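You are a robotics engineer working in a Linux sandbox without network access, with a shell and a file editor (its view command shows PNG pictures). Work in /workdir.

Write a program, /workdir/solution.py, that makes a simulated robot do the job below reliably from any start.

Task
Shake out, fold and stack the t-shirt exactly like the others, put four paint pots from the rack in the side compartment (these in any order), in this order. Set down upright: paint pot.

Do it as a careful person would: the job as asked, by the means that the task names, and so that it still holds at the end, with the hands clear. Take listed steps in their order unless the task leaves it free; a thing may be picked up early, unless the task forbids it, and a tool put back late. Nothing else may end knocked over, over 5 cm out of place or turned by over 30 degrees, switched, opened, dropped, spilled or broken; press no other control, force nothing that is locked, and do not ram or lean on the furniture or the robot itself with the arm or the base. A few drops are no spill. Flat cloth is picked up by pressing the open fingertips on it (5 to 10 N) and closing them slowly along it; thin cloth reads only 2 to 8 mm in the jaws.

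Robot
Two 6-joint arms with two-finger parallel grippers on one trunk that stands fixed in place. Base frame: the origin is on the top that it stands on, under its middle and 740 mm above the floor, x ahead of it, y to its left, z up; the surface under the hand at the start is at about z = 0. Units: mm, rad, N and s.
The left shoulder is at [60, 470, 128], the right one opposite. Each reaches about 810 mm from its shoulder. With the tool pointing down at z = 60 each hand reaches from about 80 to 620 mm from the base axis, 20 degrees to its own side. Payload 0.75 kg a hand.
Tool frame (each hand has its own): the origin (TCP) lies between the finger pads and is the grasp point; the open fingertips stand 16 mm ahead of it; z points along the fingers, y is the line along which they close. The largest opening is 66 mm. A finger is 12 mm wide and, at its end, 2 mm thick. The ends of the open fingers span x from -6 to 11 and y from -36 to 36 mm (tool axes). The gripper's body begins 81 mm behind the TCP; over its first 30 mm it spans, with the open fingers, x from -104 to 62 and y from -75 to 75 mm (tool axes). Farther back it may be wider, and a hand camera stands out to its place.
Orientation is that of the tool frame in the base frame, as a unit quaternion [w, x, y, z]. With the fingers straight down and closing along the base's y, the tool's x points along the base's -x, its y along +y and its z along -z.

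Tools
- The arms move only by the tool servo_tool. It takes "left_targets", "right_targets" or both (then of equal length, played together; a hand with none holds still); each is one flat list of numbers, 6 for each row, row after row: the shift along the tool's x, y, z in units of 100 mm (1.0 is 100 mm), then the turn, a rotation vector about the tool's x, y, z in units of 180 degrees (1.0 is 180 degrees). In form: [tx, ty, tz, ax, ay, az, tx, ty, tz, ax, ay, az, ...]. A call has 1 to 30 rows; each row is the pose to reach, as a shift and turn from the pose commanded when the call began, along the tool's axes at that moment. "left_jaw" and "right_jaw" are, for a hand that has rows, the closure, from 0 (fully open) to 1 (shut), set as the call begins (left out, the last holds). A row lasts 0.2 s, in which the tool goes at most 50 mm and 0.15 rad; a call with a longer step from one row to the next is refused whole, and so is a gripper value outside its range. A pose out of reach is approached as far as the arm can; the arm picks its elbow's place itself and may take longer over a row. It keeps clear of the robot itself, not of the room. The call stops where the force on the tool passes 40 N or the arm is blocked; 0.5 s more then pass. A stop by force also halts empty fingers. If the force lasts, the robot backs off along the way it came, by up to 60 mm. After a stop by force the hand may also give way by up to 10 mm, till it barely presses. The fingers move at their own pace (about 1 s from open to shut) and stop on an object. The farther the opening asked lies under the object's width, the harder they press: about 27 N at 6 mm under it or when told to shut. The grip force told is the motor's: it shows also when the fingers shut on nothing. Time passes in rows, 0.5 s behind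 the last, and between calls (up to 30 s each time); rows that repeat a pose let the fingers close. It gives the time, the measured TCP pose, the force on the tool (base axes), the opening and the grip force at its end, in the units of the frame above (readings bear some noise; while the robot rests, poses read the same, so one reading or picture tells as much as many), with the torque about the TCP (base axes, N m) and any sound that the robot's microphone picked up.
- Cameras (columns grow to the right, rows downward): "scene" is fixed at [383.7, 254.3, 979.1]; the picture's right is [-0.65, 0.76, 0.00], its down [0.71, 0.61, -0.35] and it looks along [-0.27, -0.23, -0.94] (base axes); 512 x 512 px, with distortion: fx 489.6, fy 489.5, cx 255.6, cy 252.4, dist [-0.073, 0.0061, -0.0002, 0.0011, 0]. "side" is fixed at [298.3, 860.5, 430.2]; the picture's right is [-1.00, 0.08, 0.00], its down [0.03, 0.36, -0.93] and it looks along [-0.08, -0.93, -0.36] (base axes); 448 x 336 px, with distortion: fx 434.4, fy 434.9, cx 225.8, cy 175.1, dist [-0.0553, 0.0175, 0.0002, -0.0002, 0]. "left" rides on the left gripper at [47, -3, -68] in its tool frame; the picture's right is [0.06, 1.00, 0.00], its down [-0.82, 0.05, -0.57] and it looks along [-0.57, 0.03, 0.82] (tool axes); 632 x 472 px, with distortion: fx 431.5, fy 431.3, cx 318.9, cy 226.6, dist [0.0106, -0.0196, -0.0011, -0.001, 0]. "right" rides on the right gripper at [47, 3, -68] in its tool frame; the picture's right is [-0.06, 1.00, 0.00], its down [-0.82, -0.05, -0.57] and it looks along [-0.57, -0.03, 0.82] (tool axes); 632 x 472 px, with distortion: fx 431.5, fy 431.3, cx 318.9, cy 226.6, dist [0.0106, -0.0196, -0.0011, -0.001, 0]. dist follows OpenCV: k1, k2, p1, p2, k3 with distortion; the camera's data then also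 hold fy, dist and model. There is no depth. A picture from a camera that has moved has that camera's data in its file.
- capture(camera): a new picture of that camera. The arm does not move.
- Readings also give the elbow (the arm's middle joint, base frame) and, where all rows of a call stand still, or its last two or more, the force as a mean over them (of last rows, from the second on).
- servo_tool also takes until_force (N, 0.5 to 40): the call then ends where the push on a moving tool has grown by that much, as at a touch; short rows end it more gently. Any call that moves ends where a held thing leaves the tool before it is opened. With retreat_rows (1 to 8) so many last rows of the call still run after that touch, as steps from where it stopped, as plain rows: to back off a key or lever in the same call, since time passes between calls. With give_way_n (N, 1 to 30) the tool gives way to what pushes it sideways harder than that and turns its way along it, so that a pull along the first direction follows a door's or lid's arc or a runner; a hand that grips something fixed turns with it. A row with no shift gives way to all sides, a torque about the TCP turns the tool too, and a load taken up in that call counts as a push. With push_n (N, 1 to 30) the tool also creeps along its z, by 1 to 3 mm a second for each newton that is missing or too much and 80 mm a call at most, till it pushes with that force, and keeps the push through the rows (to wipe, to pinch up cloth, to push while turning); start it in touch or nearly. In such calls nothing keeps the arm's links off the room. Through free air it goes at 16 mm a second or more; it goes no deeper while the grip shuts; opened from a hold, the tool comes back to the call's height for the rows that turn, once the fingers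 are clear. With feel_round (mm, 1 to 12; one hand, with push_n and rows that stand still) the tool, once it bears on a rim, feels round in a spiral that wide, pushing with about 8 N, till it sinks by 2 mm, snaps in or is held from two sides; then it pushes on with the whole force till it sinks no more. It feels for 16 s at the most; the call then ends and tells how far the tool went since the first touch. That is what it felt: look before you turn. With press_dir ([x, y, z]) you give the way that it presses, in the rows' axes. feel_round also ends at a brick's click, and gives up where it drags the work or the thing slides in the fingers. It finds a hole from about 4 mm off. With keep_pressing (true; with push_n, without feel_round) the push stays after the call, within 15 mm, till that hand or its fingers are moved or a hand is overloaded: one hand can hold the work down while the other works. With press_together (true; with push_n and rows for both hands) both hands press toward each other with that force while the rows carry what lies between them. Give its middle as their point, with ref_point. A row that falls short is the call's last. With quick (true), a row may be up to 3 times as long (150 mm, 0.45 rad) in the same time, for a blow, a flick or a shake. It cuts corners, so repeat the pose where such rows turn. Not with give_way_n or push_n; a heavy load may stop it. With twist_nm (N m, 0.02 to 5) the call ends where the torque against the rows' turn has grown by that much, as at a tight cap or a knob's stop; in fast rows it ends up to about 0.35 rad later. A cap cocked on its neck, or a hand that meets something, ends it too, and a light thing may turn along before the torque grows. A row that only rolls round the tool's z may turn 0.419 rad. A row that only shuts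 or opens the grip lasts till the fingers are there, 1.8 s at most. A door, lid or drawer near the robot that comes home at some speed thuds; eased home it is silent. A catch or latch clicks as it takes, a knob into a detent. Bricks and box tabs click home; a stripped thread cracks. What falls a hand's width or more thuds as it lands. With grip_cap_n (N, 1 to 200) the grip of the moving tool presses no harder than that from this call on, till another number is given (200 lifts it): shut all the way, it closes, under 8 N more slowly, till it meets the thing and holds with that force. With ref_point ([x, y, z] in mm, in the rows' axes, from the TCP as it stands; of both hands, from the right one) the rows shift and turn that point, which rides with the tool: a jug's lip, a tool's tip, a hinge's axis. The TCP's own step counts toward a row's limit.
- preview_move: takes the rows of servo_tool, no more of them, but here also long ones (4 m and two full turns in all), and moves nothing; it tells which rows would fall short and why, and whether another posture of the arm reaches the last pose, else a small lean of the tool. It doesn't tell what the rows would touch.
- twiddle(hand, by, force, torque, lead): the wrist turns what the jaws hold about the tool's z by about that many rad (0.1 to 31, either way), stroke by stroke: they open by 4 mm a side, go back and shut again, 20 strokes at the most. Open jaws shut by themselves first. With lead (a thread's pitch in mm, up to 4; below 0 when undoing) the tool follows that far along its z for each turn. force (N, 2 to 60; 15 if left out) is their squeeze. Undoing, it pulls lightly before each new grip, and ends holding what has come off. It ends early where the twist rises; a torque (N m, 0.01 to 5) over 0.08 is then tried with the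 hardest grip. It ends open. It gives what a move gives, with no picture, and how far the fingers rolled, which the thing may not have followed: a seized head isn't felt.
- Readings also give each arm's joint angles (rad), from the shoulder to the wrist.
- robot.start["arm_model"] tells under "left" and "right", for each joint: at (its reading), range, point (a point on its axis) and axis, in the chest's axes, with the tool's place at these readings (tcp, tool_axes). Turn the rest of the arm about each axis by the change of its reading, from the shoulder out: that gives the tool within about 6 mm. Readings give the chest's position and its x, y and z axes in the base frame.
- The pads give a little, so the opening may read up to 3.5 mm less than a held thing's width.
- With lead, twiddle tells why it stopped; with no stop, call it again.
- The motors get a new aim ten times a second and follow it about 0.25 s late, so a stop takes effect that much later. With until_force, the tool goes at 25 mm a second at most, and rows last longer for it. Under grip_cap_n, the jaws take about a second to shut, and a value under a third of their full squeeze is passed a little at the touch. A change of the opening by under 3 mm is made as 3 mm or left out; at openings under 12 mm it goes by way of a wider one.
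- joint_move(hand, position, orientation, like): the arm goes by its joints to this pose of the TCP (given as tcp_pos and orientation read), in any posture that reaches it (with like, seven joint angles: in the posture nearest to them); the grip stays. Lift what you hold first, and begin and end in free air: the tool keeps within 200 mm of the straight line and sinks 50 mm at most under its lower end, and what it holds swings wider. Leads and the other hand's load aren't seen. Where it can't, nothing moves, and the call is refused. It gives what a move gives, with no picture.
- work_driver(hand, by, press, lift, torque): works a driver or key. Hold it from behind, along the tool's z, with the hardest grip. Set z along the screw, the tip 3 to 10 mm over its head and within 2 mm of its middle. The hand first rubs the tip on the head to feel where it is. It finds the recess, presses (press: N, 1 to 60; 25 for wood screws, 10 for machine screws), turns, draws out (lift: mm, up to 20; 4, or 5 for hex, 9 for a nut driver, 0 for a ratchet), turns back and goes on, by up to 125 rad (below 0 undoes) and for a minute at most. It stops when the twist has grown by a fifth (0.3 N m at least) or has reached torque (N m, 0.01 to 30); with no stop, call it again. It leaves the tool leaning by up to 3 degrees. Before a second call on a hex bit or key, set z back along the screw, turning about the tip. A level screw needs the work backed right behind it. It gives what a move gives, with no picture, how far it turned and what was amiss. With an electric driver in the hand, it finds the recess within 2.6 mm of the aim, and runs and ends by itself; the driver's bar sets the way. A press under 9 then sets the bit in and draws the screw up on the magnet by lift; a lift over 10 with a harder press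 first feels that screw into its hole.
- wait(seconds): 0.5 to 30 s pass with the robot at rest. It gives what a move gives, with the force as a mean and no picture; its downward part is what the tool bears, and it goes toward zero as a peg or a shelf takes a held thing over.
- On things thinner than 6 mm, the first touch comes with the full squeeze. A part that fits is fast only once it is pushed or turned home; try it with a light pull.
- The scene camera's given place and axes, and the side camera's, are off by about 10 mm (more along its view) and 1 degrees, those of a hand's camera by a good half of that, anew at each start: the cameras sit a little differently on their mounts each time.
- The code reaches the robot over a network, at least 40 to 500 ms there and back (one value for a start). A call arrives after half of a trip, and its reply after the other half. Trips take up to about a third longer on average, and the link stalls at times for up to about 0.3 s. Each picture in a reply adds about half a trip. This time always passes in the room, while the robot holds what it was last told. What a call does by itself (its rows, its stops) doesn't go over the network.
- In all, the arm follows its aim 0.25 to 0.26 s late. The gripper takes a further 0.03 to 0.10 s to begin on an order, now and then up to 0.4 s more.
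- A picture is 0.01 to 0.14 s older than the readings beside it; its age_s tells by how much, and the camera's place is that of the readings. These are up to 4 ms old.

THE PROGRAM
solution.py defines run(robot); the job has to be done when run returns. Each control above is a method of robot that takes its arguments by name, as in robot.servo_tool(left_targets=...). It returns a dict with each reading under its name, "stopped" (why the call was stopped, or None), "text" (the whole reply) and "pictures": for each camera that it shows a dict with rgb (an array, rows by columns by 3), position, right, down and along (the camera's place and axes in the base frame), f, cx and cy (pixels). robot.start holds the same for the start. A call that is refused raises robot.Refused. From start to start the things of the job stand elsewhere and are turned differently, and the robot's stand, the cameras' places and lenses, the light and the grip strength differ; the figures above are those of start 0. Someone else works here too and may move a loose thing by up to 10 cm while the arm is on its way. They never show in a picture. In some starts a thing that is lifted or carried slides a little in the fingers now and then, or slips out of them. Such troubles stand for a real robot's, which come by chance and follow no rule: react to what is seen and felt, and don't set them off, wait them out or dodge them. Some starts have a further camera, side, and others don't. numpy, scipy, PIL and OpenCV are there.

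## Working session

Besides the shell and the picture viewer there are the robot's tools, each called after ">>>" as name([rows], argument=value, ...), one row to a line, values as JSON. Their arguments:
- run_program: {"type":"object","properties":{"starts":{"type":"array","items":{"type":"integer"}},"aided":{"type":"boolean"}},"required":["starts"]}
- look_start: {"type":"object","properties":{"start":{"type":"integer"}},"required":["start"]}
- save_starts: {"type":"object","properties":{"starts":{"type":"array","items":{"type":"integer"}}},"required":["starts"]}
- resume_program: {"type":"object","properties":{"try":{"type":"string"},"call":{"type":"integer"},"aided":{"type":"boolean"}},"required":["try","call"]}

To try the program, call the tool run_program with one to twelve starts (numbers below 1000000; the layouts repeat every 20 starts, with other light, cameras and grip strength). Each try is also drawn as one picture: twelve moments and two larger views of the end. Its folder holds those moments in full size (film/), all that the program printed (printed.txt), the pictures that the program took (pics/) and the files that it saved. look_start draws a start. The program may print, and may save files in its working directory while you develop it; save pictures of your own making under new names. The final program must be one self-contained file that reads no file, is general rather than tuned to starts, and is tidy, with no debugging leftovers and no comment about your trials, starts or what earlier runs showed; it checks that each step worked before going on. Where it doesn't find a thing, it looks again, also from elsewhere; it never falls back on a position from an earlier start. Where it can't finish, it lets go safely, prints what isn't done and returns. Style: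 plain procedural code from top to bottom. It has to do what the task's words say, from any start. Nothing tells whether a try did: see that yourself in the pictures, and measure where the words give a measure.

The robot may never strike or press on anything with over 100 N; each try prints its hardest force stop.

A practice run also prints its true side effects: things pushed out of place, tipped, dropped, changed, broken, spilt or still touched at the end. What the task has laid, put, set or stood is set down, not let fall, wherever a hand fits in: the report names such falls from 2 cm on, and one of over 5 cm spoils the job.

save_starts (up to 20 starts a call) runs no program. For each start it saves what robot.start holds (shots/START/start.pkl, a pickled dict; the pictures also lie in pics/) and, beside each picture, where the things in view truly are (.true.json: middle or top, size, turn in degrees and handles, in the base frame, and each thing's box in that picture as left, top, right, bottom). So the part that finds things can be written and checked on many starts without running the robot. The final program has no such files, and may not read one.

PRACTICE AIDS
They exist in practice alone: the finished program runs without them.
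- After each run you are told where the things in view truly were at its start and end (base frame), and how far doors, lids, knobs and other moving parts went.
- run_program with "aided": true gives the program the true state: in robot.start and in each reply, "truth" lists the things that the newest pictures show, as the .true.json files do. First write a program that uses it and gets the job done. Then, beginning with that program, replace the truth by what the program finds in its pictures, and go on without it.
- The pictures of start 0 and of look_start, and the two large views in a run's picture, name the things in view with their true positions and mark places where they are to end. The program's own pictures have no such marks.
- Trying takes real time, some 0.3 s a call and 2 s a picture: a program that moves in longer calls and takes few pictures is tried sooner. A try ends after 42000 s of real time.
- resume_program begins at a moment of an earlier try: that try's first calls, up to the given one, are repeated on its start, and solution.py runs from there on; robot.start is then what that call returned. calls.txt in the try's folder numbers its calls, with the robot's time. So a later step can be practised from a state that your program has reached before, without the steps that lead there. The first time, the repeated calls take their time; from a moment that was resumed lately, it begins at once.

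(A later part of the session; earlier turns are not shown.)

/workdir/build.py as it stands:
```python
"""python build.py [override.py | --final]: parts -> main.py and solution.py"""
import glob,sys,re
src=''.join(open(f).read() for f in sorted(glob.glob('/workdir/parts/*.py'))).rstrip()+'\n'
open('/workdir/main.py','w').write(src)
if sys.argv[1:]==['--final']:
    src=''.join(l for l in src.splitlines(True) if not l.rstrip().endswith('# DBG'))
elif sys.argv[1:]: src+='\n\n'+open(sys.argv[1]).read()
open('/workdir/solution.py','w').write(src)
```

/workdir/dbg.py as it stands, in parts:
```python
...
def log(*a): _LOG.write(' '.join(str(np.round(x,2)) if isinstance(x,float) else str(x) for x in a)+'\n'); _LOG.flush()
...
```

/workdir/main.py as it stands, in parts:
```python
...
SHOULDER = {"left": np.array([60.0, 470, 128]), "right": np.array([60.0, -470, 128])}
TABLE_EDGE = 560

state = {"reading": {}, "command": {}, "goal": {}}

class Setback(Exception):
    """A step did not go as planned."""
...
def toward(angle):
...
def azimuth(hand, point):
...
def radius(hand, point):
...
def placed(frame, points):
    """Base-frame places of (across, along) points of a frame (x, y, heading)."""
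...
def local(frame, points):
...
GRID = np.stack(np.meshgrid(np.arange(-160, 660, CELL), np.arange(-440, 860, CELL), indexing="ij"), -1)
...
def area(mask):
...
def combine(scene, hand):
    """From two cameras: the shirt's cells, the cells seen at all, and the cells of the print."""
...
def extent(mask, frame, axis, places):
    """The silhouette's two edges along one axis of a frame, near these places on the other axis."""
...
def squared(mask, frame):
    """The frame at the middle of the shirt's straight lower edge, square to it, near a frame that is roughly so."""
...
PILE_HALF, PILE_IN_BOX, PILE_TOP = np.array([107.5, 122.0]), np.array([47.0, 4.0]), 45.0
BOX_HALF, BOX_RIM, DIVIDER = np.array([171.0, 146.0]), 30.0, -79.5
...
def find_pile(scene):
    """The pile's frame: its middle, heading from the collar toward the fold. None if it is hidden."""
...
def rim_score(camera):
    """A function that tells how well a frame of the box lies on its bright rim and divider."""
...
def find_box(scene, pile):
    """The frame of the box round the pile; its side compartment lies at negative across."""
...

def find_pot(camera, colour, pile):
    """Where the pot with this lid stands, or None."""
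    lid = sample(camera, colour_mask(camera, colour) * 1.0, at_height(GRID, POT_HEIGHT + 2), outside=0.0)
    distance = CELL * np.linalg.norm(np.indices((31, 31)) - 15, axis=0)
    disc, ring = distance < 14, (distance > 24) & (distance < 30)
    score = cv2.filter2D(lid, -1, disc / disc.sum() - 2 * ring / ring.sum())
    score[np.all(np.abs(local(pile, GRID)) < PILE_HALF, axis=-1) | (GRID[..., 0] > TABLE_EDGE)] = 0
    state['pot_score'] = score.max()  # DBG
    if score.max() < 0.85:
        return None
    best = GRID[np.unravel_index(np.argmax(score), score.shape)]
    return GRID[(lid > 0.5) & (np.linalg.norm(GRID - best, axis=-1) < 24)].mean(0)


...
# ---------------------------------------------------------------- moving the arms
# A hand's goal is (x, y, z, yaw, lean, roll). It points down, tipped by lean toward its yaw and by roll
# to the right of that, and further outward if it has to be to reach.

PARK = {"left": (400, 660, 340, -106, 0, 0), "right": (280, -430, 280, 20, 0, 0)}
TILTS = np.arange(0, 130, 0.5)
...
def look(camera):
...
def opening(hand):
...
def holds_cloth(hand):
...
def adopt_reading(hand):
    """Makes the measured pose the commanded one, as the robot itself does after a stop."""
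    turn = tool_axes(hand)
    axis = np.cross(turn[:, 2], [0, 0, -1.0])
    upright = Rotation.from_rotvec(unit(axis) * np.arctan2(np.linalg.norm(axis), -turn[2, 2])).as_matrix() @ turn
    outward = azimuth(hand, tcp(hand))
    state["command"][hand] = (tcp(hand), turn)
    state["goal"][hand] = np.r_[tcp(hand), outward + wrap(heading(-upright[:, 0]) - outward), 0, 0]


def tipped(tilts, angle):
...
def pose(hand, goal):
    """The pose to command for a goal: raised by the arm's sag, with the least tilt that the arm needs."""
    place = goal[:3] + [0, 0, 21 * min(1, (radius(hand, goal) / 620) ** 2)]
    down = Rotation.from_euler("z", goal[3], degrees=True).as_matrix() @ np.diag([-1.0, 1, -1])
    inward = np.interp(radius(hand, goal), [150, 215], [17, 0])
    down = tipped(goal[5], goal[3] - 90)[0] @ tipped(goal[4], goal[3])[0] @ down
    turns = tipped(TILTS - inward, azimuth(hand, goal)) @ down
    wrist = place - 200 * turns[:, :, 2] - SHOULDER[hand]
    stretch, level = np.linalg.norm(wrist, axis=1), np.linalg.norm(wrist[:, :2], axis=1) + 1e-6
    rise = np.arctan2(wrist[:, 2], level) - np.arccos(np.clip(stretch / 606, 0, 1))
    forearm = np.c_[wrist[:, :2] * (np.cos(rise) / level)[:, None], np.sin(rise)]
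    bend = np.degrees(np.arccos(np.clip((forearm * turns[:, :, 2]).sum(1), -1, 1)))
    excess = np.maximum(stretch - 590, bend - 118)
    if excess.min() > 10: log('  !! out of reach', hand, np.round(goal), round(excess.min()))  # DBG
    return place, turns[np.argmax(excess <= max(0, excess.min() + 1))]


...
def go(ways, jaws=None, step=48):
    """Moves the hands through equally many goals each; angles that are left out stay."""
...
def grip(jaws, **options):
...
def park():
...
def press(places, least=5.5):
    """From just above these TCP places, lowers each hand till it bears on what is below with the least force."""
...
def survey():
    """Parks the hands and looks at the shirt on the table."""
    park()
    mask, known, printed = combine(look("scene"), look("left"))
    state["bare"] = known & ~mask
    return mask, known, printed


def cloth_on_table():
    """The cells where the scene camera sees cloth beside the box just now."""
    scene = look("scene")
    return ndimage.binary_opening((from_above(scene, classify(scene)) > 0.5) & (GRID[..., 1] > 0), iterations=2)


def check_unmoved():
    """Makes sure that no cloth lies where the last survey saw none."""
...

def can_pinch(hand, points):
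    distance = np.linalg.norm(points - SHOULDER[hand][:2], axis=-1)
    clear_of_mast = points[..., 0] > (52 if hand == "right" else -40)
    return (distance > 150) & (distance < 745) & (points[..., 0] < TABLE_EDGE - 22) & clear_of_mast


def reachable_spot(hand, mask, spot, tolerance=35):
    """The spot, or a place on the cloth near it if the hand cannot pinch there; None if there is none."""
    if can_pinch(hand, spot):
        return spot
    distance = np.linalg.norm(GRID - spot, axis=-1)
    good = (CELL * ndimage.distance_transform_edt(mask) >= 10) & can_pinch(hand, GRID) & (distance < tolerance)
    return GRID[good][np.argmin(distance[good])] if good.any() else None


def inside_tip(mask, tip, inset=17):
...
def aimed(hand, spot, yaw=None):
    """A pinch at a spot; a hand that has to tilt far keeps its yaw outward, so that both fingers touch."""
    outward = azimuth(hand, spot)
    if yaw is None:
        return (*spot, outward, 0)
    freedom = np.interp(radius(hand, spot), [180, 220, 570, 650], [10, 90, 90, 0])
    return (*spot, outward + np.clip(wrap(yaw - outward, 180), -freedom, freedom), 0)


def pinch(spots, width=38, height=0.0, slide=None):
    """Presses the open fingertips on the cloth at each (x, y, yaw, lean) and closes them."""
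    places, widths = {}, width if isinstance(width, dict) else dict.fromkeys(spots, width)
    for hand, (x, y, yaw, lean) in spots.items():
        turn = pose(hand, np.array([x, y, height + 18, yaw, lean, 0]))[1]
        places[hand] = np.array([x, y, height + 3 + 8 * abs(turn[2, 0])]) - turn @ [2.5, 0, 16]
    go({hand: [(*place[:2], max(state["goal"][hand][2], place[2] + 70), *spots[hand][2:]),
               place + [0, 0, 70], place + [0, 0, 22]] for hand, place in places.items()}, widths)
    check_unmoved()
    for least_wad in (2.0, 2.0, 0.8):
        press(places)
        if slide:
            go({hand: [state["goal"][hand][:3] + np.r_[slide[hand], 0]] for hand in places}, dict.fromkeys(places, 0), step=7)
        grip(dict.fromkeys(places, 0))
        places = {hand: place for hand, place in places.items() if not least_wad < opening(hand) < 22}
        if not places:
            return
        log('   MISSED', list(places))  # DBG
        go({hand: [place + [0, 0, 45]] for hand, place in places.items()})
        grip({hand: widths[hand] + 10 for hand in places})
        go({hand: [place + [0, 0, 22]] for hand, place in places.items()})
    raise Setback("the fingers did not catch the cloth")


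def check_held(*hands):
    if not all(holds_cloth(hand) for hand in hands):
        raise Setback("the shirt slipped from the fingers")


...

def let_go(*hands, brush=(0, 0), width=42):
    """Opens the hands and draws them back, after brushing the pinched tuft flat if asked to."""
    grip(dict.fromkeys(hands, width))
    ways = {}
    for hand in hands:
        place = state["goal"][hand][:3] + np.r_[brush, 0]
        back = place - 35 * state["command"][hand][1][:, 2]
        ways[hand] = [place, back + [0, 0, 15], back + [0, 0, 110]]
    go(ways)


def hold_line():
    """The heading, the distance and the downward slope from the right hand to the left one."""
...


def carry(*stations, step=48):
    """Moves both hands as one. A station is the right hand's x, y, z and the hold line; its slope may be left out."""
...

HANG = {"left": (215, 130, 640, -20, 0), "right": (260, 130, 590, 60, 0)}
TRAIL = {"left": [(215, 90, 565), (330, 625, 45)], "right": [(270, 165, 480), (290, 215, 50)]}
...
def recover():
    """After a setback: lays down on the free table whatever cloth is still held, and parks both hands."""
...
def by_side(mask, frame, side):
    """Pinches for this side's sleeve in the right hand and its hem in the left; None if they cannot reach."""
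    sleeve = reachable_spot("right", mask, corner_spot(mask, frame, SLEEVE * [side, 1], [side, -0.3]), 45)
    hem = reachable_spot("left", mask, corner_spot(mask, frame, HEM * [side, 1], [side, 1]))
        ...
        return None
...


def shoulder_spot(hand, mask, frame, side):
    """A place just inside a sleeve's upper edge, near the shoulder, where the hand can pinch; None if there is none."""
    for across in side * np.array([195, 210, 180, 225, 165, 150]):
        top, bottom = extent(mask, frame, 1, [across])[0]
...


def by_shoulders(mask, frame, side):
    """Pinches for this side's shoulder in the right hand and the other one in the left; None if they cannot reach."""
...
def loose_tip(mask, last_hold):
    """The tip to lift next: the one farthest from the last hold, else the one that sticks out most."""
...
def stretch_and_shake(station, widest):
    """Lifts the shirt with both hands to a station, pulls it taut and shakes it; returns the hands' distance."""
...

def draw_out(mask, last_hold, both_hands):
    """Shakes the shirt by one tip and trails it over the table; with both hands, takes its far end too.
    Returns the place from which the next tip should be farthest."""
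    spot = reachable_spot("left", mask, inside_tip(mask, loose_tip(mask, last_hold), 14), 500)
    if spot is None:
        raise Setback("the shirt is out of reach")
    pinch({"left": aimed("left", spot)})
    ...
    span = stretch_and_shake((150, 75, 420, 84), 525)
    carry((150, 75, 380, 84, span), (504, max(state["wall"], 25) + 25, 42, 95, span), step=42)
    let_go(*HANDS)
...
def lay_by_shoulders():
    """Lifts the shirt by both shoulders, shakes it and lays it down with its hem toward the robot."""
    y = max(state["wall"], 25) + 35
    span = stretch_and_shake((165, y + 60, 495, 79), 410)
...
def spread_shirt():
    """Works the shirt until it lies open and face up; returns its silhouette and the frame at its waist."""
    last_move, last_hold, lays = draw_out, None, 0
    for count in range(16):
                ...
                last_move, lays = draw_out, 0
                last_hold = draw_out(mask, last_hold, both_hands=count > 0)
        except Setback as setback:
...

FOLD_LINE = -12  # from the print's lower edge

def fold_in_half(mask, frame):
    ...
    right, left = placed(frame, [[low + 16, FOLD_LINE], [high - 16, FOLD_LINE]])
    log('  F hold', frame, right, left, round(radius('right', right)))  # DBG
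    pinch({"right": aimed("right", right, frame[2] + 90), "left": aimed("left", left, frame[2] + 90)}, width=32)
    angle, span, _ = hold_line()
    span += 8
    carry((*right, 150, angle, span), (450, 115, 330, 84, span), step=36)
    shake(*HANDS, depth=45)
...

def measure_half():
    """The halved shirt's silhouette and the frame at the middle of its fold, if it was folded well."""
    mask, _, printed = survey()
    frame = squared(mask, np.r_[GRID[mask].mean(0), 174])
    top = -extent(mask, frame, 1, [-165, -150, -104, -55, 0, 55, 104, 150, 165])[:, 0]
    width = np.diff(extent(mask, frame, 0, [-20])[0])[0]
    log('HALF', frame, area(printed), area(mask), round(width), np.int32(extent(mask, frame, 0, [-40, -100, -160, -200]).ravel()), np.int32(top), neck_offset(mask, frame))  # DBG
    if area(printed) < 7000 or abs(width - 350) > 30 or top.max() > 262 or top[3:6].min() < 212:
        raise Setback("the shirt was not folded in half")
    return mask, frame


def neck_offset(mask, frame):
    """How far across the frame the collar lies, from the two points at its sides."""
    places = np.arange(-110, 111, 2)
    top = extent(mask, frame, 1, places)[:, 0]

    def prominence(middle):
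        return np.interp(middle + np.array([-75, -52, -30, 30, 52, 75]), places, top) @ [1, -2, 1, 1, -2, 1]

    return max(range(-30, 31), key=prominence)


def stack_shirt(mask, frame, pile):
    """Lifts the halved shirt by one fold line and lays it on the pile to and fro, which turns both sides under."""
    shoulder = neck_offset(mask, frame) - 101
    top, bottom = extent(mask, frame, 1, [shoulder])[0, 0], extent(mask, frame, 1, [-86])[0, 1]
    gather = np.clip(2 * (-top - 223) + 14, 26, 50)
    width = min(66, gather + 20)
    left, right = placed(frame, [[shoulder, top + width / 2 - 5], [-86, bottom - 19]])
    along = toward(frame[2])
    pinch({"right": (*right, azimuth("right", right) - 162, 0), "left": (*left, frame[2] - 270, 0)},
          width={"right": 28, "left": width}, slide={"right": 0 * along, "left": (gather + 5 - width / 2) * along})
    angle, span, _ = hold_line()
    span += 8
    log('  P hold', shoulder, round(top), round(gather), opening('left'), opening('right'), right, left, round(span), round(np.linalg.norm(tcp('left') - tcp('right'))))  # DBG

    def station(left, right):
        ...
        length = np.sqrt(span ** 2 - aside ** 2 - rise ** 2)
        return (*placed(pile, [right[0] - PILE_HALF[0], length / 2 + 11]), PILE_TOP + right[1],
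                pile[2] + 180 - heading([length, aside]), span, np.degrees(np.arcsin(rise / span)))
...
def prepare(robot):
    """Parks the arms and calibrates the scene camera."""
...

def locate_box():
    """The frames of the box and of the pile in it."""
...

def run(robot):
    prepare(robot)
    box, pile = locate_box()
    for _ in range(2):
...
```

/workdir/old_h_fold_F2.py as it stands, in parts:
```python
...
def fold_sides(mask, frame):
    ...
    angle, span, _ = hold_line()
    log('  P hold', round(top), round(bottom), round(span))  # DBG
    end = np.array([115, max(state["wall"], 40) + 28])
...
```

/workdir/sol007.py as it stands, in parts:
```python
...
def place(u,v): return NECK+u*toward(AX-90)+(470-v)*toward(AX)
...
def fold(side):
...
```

```bash
cd /workdir && cat > ed.py <<'E'
def sub(f,a,b):
    f=f'/workdir/parts/{f}.py'; s=open(f).read(); assert s.count(a)==1,(f,a,s.count(a)); open(f,'w').write(s.replace(a,b))
def between(f,a,b,new):
    f=f'/workdir/parts/{f}.py'; s=open(f).read(); i=s.index(a); j=s.index(b,i) if b else len(s); open(f,'w').write(s[:i]+new+s[j:])
E
cp -r parts parts_033; python - <<'E'
from ed import *
between('f_cloth','def can_pinch','def reachable_spot','''def can_pinch(hand, points):
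    """Whether the hand reaches these places on the table without touching the box, the rack or the mast."""
    x, y = np.moveaxis(points, -1, 0)
    distance = np.linalg.norm(points - SHOULDER[hand][:2], axis=-1)
    from_box = np.linalg.norm(np.maximum(np.abs(local(state["box"], points)) - BOX_HALF, 0), axis=-1)
    least_x, least_gap = (52, 40) if hand == "right" else (-40, 30)
    free = (from_box > least_gap) & ((x > 215) | (y > 105)) & (x > least_x) & (x < TABLE_EDGE - 22)
    return free & (distance > 150) & (distance < 745)


''')
between('f_cloth','def pinch(','def check_held','''def pinch(spots, width=38, height=0.0, sweep=None):
    """Presses the open fingertips on the cloth at each (x, y, yaw) and closes them; tries again on a thin catch.

    With a sweep, (opening, shift), the left hand moves as it closes, to gather the edges of two layers."""
    places, widths, wads = {}, dict.fromkeys(spots, width), dict.fromkeys(spots, 2.0)
    if sweep:
        widths["left"], wads["left"] = sweep[0], 4.5
    for hand, (x, y, yaw) in spots.items():
        turn = pose(hand, np.array([x, y, height + 18, yaw, 0]))[1]
        places[hand] = np.array([x, y, height + 3 + 8 * abs(turn[2, 0])]) - turn @ [2.5, 0, 16]
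    go({hand: [(*place[:2], max(state["goal"][hand][2], place[2] + 70), spots[hand][2], 0),
               place + [0, 0, 70], place + [0, 0, 22]] for hand, place in places.items()}, widths)
    check_unmoved()
    for last_try in (False, False, True):
        press(places)
        if sweep and "left" in places:
            go({"left": [state["goal"]["left"][:3] + np.r_[sweep[1], 0]]}, {"left": 0}, step=7)
        grip(dict.fromkeys(places, 0))
        places = {hand: place for hand, place in places.items()
                  if not (holds_cloth(hand) and (last_try or opening(hand) > wads[hand]))}
        if not places:
            return
        log('   MISSED', {h: opening(h) for h in places})  # DBG
        grip({hand: widths[hand] for hand in places})
        go({hand: [place + [0, 0, 45], place + [0, 0, 22]] for hand, place in places.items()},
           {hand: min(66, widths[hand] + 8) for hand in places})
    raise Setback("the fingers did not catch the cloth")


''')
sub('f_cloth','return (*spot, outward, 0)','return (*spot, outward)')
sub('f_cloth','-freedom, freedom), 0)','-freedom, freedom))')
between('f_cloth','def let_go','def hold_line','''def let_go(*hands, width=42):
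    """Opens the hands and draws them back along their fingers, then up."""
    grip(dict.fromkeys(hands, width))
    backs = {hand: state["goal"][hand][:3] - 35 * state["command"][hand][1][:, 2] for hand in hands}
    go({hand: [back + [0, 0, 15], back + [0, 0, 110]] for hand, back in backs.items()})


''')
sub('f_cloth','(215, 130, 640, -20, 0), "right": (260, 130, 590, 60, 0)','(215, 130, 640, -20, 0), "right": (260, 130, 590, 60, 0)')
# goals lose their roll
sub('e_motion','''# A hand's goal is (x, y, z, yaw, lean, roll). It points down, tipped by lean toward its yaw and by roll
# to the right of that, and further outward if it has to be to reach.''','''# A hand's goal is (x, y, z, yaw, lean). It points down, tipped by lean toward its yaw, and further outward
# if it has to be to reach.''')
sub('e_motion','(400, 660, 340, -106, 0, 0), "right": (280, -430, 280, 20, 0, 0)','(400, 660, 340, -106, 0), "right": (280, -430, 280, 20, 0)')
sub('e_motion','- outward), 0, 0]','- outward), 0]')
sub('e_motion','tipped(goal[5], goal[3] - 90)[0] @ ','')
sub('g_spread','[side, -0.3]), 45)','[side, -0.3]), 60)')
between('g_spread','    for across in side *','def by_shoulders','''    for inset in (15, 30):
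        for across in side * np.array([195, 210, 180, 225, 165]):
            top, bottom = extent(mask, frame, 1, [across])[0]
            spot = placed(frame, [across - 6 * side, top + inset])
            if 15 < top < min(110, bottom - 2 * inset) and can_pinch(hand, spot):
                return spot
    return None


''')
sub('g_spread','max(state["wall"], 25) + 25, 42, 95','state["wall"] + 42, 42, 95')
between('g_spread','    y = max(state["wall"], 25) + 35','    let_go','''    y = state["wall"] + 45
    span = stretch_and_shake((165, y + 65, 495, 79), 410)
    carry((140, y + 68, 415, 79, span), (502, y, 45, 80, span), step=42)
''')
sub('g_spread','''        raise Setback("the shirt is out of reach")''','''        return take_back()''')
sub('g_spread','''    spot = reachable_spot("left", mask, inside_tip(mask, loose_tip(mask, last_hold), 14), 500)
''','''    spot = reachable_spot("left", mask, inside_tip(mask, loose_tip(mask, last_hold), 14), 500) if mask.any() else None
''')
sub('g_spread','def draw_out(','''def take_back():
    """Lifts the shirt off the pile and trails it over the table."""
    pinch({"left": aimed("left", placed(pile_frame(), [-55, -70]))}, height=PILE_TOP + 15)
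    recover()


def draw_out(''')
between('g_spread','    last_move, last_hold, lays = draw_out','        try:','''    last_move, last_hold, lays, fresh = draw_out, None, 0, True
    while state["reading"]["clock"] < TIME_ALLOWED:
''')
sub('g_spread','''both_hands=count > 0)''','''both_hands=not fresh or area(mask) > 50000)
                fresh = False''')
sub('g_spread','both_hands=not fresh or area(mask) > 50000)\n                fresh = False','both_hands=area(mask) > 40000)')
sub('g_spread','last_move, last_hold, lays, fresh = draw_out, None, 0, True','last_move, last_hold, lays = draw_out, None, 0')
sub('a_head','TABLE_EDGE = 560\n','TABLE_EDGE = 560\nTIME_ALLOWED = 1500  # seconds, for the shirt\n')
sub('a_head','"goal": {}}','"goal": {}, "fold_line": -7.0}')
between('h_fold','FOLD_LINE =','    log(\'  F hold','''# From the print's lower edge to the hem, from its tips to the neck, and from the neck to a good fold.
PRINT_TO_HEM, PRINT_TO_NECK, UPPER_HALF = 248, 117, 234


def fold_in_half(mask, frame):
    """Lifts the shirt by the middle of both sides and draws it down again with its lower half underneath."""
    slack = np.clip(PRINT_TO_HEM - extent(mask, frame, 1, [-135, 135])[:, 1], -5, 20)
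    lines, places = state["fold_line"] - slack / 2, np.arange(20, 110, 15)
    slopes, offsets = np.polyfit(places, extent(mask, frame, 0, places), 1)
    right, left = placed(frame, np.c_[offsets + slopes * lines + [16, -16], lines])
''')
sub('h_fold',"round(radius('right', right)))","round(radius('right', right)), lines)")
between('h_fold','def measure_half','    angle, span, _ = hold_line()\n    span += 8\n    log(\'  P hold','''def measure_half():
    """The halved shirt's silhouette, the frame at the middle of its fold and the neck's distance from it.

    A shirt that is folded unevenly is opened again."""
    mask, _, printed = survey()
    if area(printed) < 7000:
        raise Setback("the shirt was not folded in half")
    frame = squared(mask, np.r_[GRID[mask].mean(0), 174])
    neck = PRINT_TO_NECK - np.percentile(local(frame, GRID[printed])[:, 1], 0.5)
    length = -extent(mask, frame, 1, np.arange(-150, 151, 25))[:, 0]
    width = np.diff(extent(mask, frame, 0, [-20])[0])[0]
    log('HALF', frame, round(neck), area(printed), round(width), np.int32(length[::2]))  # DBG
    if abs(width - 350) < 30 and abs(neck - UPPER_HALF) < 13 and length.max() < 258:
        return mask, frame, neck
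    state["fold_line"] += np.clip((UPPER_HALF - neck) / 2, -8, 8)
    pinches = by_shoulders(mask, np.r_[placed(frame, [0, -neck]), frame[2]], -1)
    if pinches:
        pinch(pinches)
        lay_by_shoulders()
    raise Setback("the fold was uneven")


def stack_shirt(mask, frame, neck):
    """Lifts the halved shirt by one fold line and lays it on the pile to and fro, which turns both sides under."""
    pile, along = pile_frame(), toward(frame[2])
    top, bottom = extent(mask, frame, 1, [-101])[0, 0], extent(mask, frame, 1, [-86])[0, 1]
    # The hem ends beyond the shoulder or short of it; the left hand has to gather both.
    gather = np.clip(max(7 - top - neck, 2 * (neck - UPPER_HALF)) + 24, 30, 50)
    width = min(66, gather + 20)
    left, right = placed(frame, [[-101, top + width / 2 - 5], [-86, bottom - 19]])
    pinch({"right": (*right, azimuth("right", right) - 162), "left": (*left, frame[2] - 270)},
          width=28, sweep=(width, (gather + 5 - width / 2) * along))
''')
sub('h_fold',"log('  P hold', shoulder, round","log('  P hold', round")
sub('h_fold','[right[0] - PILE_HALF[0], length','[right[0] + 5 - PILE_HALF[0], length')
sub('d_box','def find_pot(','''def pile_frame():
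    return np.r_[placed(state["box"], PILE_IN_BOX), state["box"][2]]


def track_box(scene):
    """Updates the box's frame and the y of its wall beside the free table, if this picture shows them."""
    pile = find_pile(scene)
    frames = [] if pile is None else [find_box(scene, pile)]
    if "box" in state:
        frames.append(find_box(scene, pile_frame()))
    if frames:
        state["box"] = max(frames, key=rim_score(scene))
        state["wall"] = max(placed(state["box"], [-BOX_HALF[0], 100])[1], 20)
        log('BOX', state["box"], 'pile', pile, 'wall', state['wall'], round(rim_score(scene)(state["box"]), 3))  # DBG


def find_pot(''')
sub('f_cloth','''    mask, known, printed = combine(look("scene"), look("left"))
''','''    scene = look("scene")
    mask, known, printed = combine(scene, look("left"))
    track_box(scene)
''')
between('z_run','def locate_box','def run','')
between('z_run','def run',None,'''def run(robot):
    prepare(robot)
''')
E
cat > o_cap.py <<'E'
class TimeUp(Exception): pass
_survey = survey
def survey():
    if state['reading']['clock'] > CAP: raise TimeUp
    return _survey()
CAP = 400
def inspect():
    pile = pile_frame()
    park(); log('STACKED'); look('scene'); go({'right': [(200, -200, 330, 0, -6)]}); look('right')
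    out = azimuth('right', pile[:2])
    go({'right': [(*(pile[:2] + 10 * toward(out)), 400, out - 160, -33)]}); look('right'); park()
def run(robot):
    prepare(robot)
    try:
        while True:
            try:
                fold_in_half(*spread_shirt())
                stack_shirt(*measure_half())
                inspect()
                if state['reading']['clock'] > 290: break
                log('TAKEBACK'); take_back()
            except Setback as setback:
                log('SETBACK', setback)
                recover()
    except TimeUp:
        log('TIMEUP')
E
python build.py o_cap.py; sed -i 's/CAP = 400/CAP = 400/' o_cap.py; timeout 500 python dry.py 033_start42 22,47,73,92,108,128,146,164 0 | cut -c1-160| tail -50
```

```text
Traceback (most recent call last):
  File "/workdir/dry.py", line 38, in <module>
    import dbg; r=R(); os.chdir(d); r.start['clock']=0; import solution; solution.move_pots=lambda *a:[]; solution.check_unmoved=lambda:None; solution.calibrate_scene=lambda c:np.load(f'/workdir/runs/{run}/fix.npy'); solution.run(r); print('robot time',r.t); print(''.join(l for l in open('log.txt') if not l.startswith('#') and 'press' not in l)[-3000:])
                  ~^^
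  File "/workdir/dry.py", line 17, in __init__
    S={n:(a,b) for n,a,b,T in ov.surveys(run)}; m.seq=[S[int(c)] for c in call.split(',')]; m.truth=[]; m.k=0; m.load=data.get
                                                       ~^^^^^^^^
KeyError: 22
```

```bash
cd /workdir && ls && wc -l parts/* && cat o_cap.py && cat dry.py && cat sm.sh
```

```text
__pycache__
all.py
build.py
bx.py
data.py
dbg.py
dry.py
ed.py
fin.py
half.py
last.sh
lib.py
lib0.py
lib1.py
log.txt
main.py
mk.py
o_a.py
o_cap.py
o_dry.py
o_pots.py
o_prev.py
old_h_fold.py
old_h_fold_D.py
old_h_fold_F2.py
ov.py
parts
parts_031
parts_032
parts_033
pics
pst.py
runs
shots
show.py
sim
sm.sh
sol007.py
solution.py
stack2.py
start0
stk.py
t1.py
t10.py
t11.py
t12.py
t13.py
t14.py
t15.py
t16.py
t17.py
t18.py
t19.py
t2.py
t20.py
t21.py
t22.py
t3.py
t4.py
t5.py
t6.py
t7.py
t8.py
t9.py
t_arm.py
t_cal.py
tc.py
tools.py
top.py
v
vis.py
zoom.py
   65 parts/a_head.py
   93 parts/b_cam.py
  206 parts/c_shirt.py
  122 parts/d_box.py
  174 parts/e_motion.py
  177 parts/f_cloth.py
  165 parts/g_spread.py
   93 parts/h_fold.py
  112 parts/i_pots.py
   16 parts/z_run.py
 1223 total
class TimeUp(Exception): pass
_survey = survey
def survey():
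    if state['reading']['clock'] > CAP: raise TimeUp
    return _survey()
CAP = 400
def inspect():
    pile = pile_frame()
    park(); log('STACKED'); look('scene'); go({'right': [(200, -200, 330, 0, -6)]}); look('right')
    out = azimuth('right', pile[:2])
    go({'right': [(*(pile[:2] + 10 * toward(out)), 400, out - 160, -33)]}); look('right'); park()
def run(robot):
    prepare(robot)
    try:
        while True:
            try:
                fold_in_half(*spread_shirt())
                stack_shirt(*measure_half())
                inspect()
                if state['reading']['clock'] > 290: break
                log('TAKEBACK'); take_back()
            except Setback as setback:
                log('SETBACK', setback)
                recover()
    except TimeUp:
        log('TIMEUP')
"""kinematic dry run: python dry.py RUN CAPINDEX  (fixed truth/pictures from that capture)"""
import sys,os,json,pickle,shutil,numpy as np
from scipy.spatial.transform import Rotation as Rot
sys.path.insert(0,'/workdir'); import tools
run,call=sys.argv[1],sys.argv[2]; s=int(run.split('start')[1].split('_')[0])
def arr(c):
    for k in('position','right','down','along'): c[k]=np.array(c[k])
    return c
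class R:
    class Refused(Exception): pass
    def __init__(m):
        os.chdir('/workdir')
        m.st=pickle.load(open(f'/workdir/shots/{s%20}/start.pkl','rb')); m.start=dict(m.st); m.pose={}; m.t=1.
        for h in('left','right'):
            q=m.st[h+'_orientation']; m.pose[h]=(np.array(m.st[h+'_tcp_pos']),Rot.from_quat([*q[1:],q[0]]).as_matrix())
        import data,ov
        S={n:(a,b) for n,a,b,T in ov.surveys(run)}; m.seq=[S[int(c)] for c in call.split(',')]; m.truth=[]; m.k=0; m.load=data.get
        m.start['truth']=m.truth; m.start['clock']=1.; m.w={'left':66,'right':66}
    def reply(m):
        r={k:v for k,v in m.st.items() if k not in('pictures','arm_model')}; r.update(clock=m.t,stopped=None,text='',truth=m.truth,pictures={})
        for h,(p,M) in m.pose.items():
            r[h+'_tcp_pos']=list(np.r_[p[:2],max(p[2]-10,18)]); r[h+'_orientation']=list(np.roll(Rot.from_matrix(M).as_quat(),1)); r[h+'_contact_force']=[0,0,max(0,28-p[2])*1.5]; r[h+'_gripper_width']=max(3.5,m.w[h])
        return r
    def servo_tool(m,**a):
        for h in m.pose:
            if h+'_targets' in a:
                rows=np.reshape(a[h+'_targets'],(-1,6)); assert len(rows)<=30; k=3 if a.get('quick') else 1
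                P=np.vstack([[0,0,0],rows[:,:3]*100]); Q=Rot.from_rotvec(np.vstack([[0,0,0],rows[:,3:]*np.pi]))
                assert np.linalg.norm(np.diff(P,axis=0),axis=1).max()<=50*k and (Q[:-1].inv()*Q[1:]).magnitude().max()<=.15*k
                p,M=m.pose[h]; m.pose[h]=(p+M@P[-1],M@Q[-1].as_matrix()); W=p+P@M.T; r=np.linalg.norm(W[:,:2]-[60,470 if h=='left' else -470],axis=1); k=np.argmin(r); r[k]<185 and open(d+'/log.txt','a').write(f'   NEAR {h} {np.int32(W[k])} r={r[k]:.0f}\n')
                if h+'_jaw' in a: m.w[h]=66*(1-a[h+'_jaw'])
        m.t+=.2*len(rows)+.8; return m.reply()
    def joint_move(m,hand,position,orientation,like=None):
        m.pose[hand]=(np.array(position),Rot.from_quat(np.roll(orientation,-1)).as_matrix()); m.t+=3; return m.reply()
    def wait(m,seconds): m.t+=seconds; return m.reply()
    def capture(m,camera): r=m.reply(); a,b=m.seq[min(m.k,len(m.seq)-1)]; r['pictures']={camera:m.load(a if camera=='scene' else b)}; m.k+=camera=='left'; return r
d=f'/tmp/{sys.argv[3] if len(sys.argv)>3 else 0}_start{s}'; shutil.rmtree(d,ignore_errors=True); os.makedirs(d); os.chdir(d)
import dbg; r=R(); os.chdir(d); r.start['clock']=0; import solution; solution.move_pots=lambda *a:[]; solution.check_unmoved=lambda:None; solution.calibrate_scene=lambda c:np.load(f'/workdir/runs/{run}/fix.npy'); solution.run(r); print('robot time',r.t); print(''.join(l for l in open('log.txt') if not l.startswith('#') and 'press' not in l)[-3000:])
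r=$1; shift
for s in "$@"; do echo "== $s"; grep -E "ROUND|move |SETBACK|HALF|STACKED|P hold|TIMEUP|CHECK|RECOVER" runs/${r}_start$s/log.txt | sed -e 's/ROUND None None area/?/; s/by sleeve +1/C/; s/by sleeve -1/B/; s/ROUND //; s/\.0 print/ p/; s/ *move lay_by_/>/; s/ {.*//; s/\[[-0-9. ]*\] area//' | cut -c1-${C:-150} | tr '\n' '|' | sed 's/|HALF/\nHALF/g; s/|SETBACK/\nSETBACK/g'; echo; done
```

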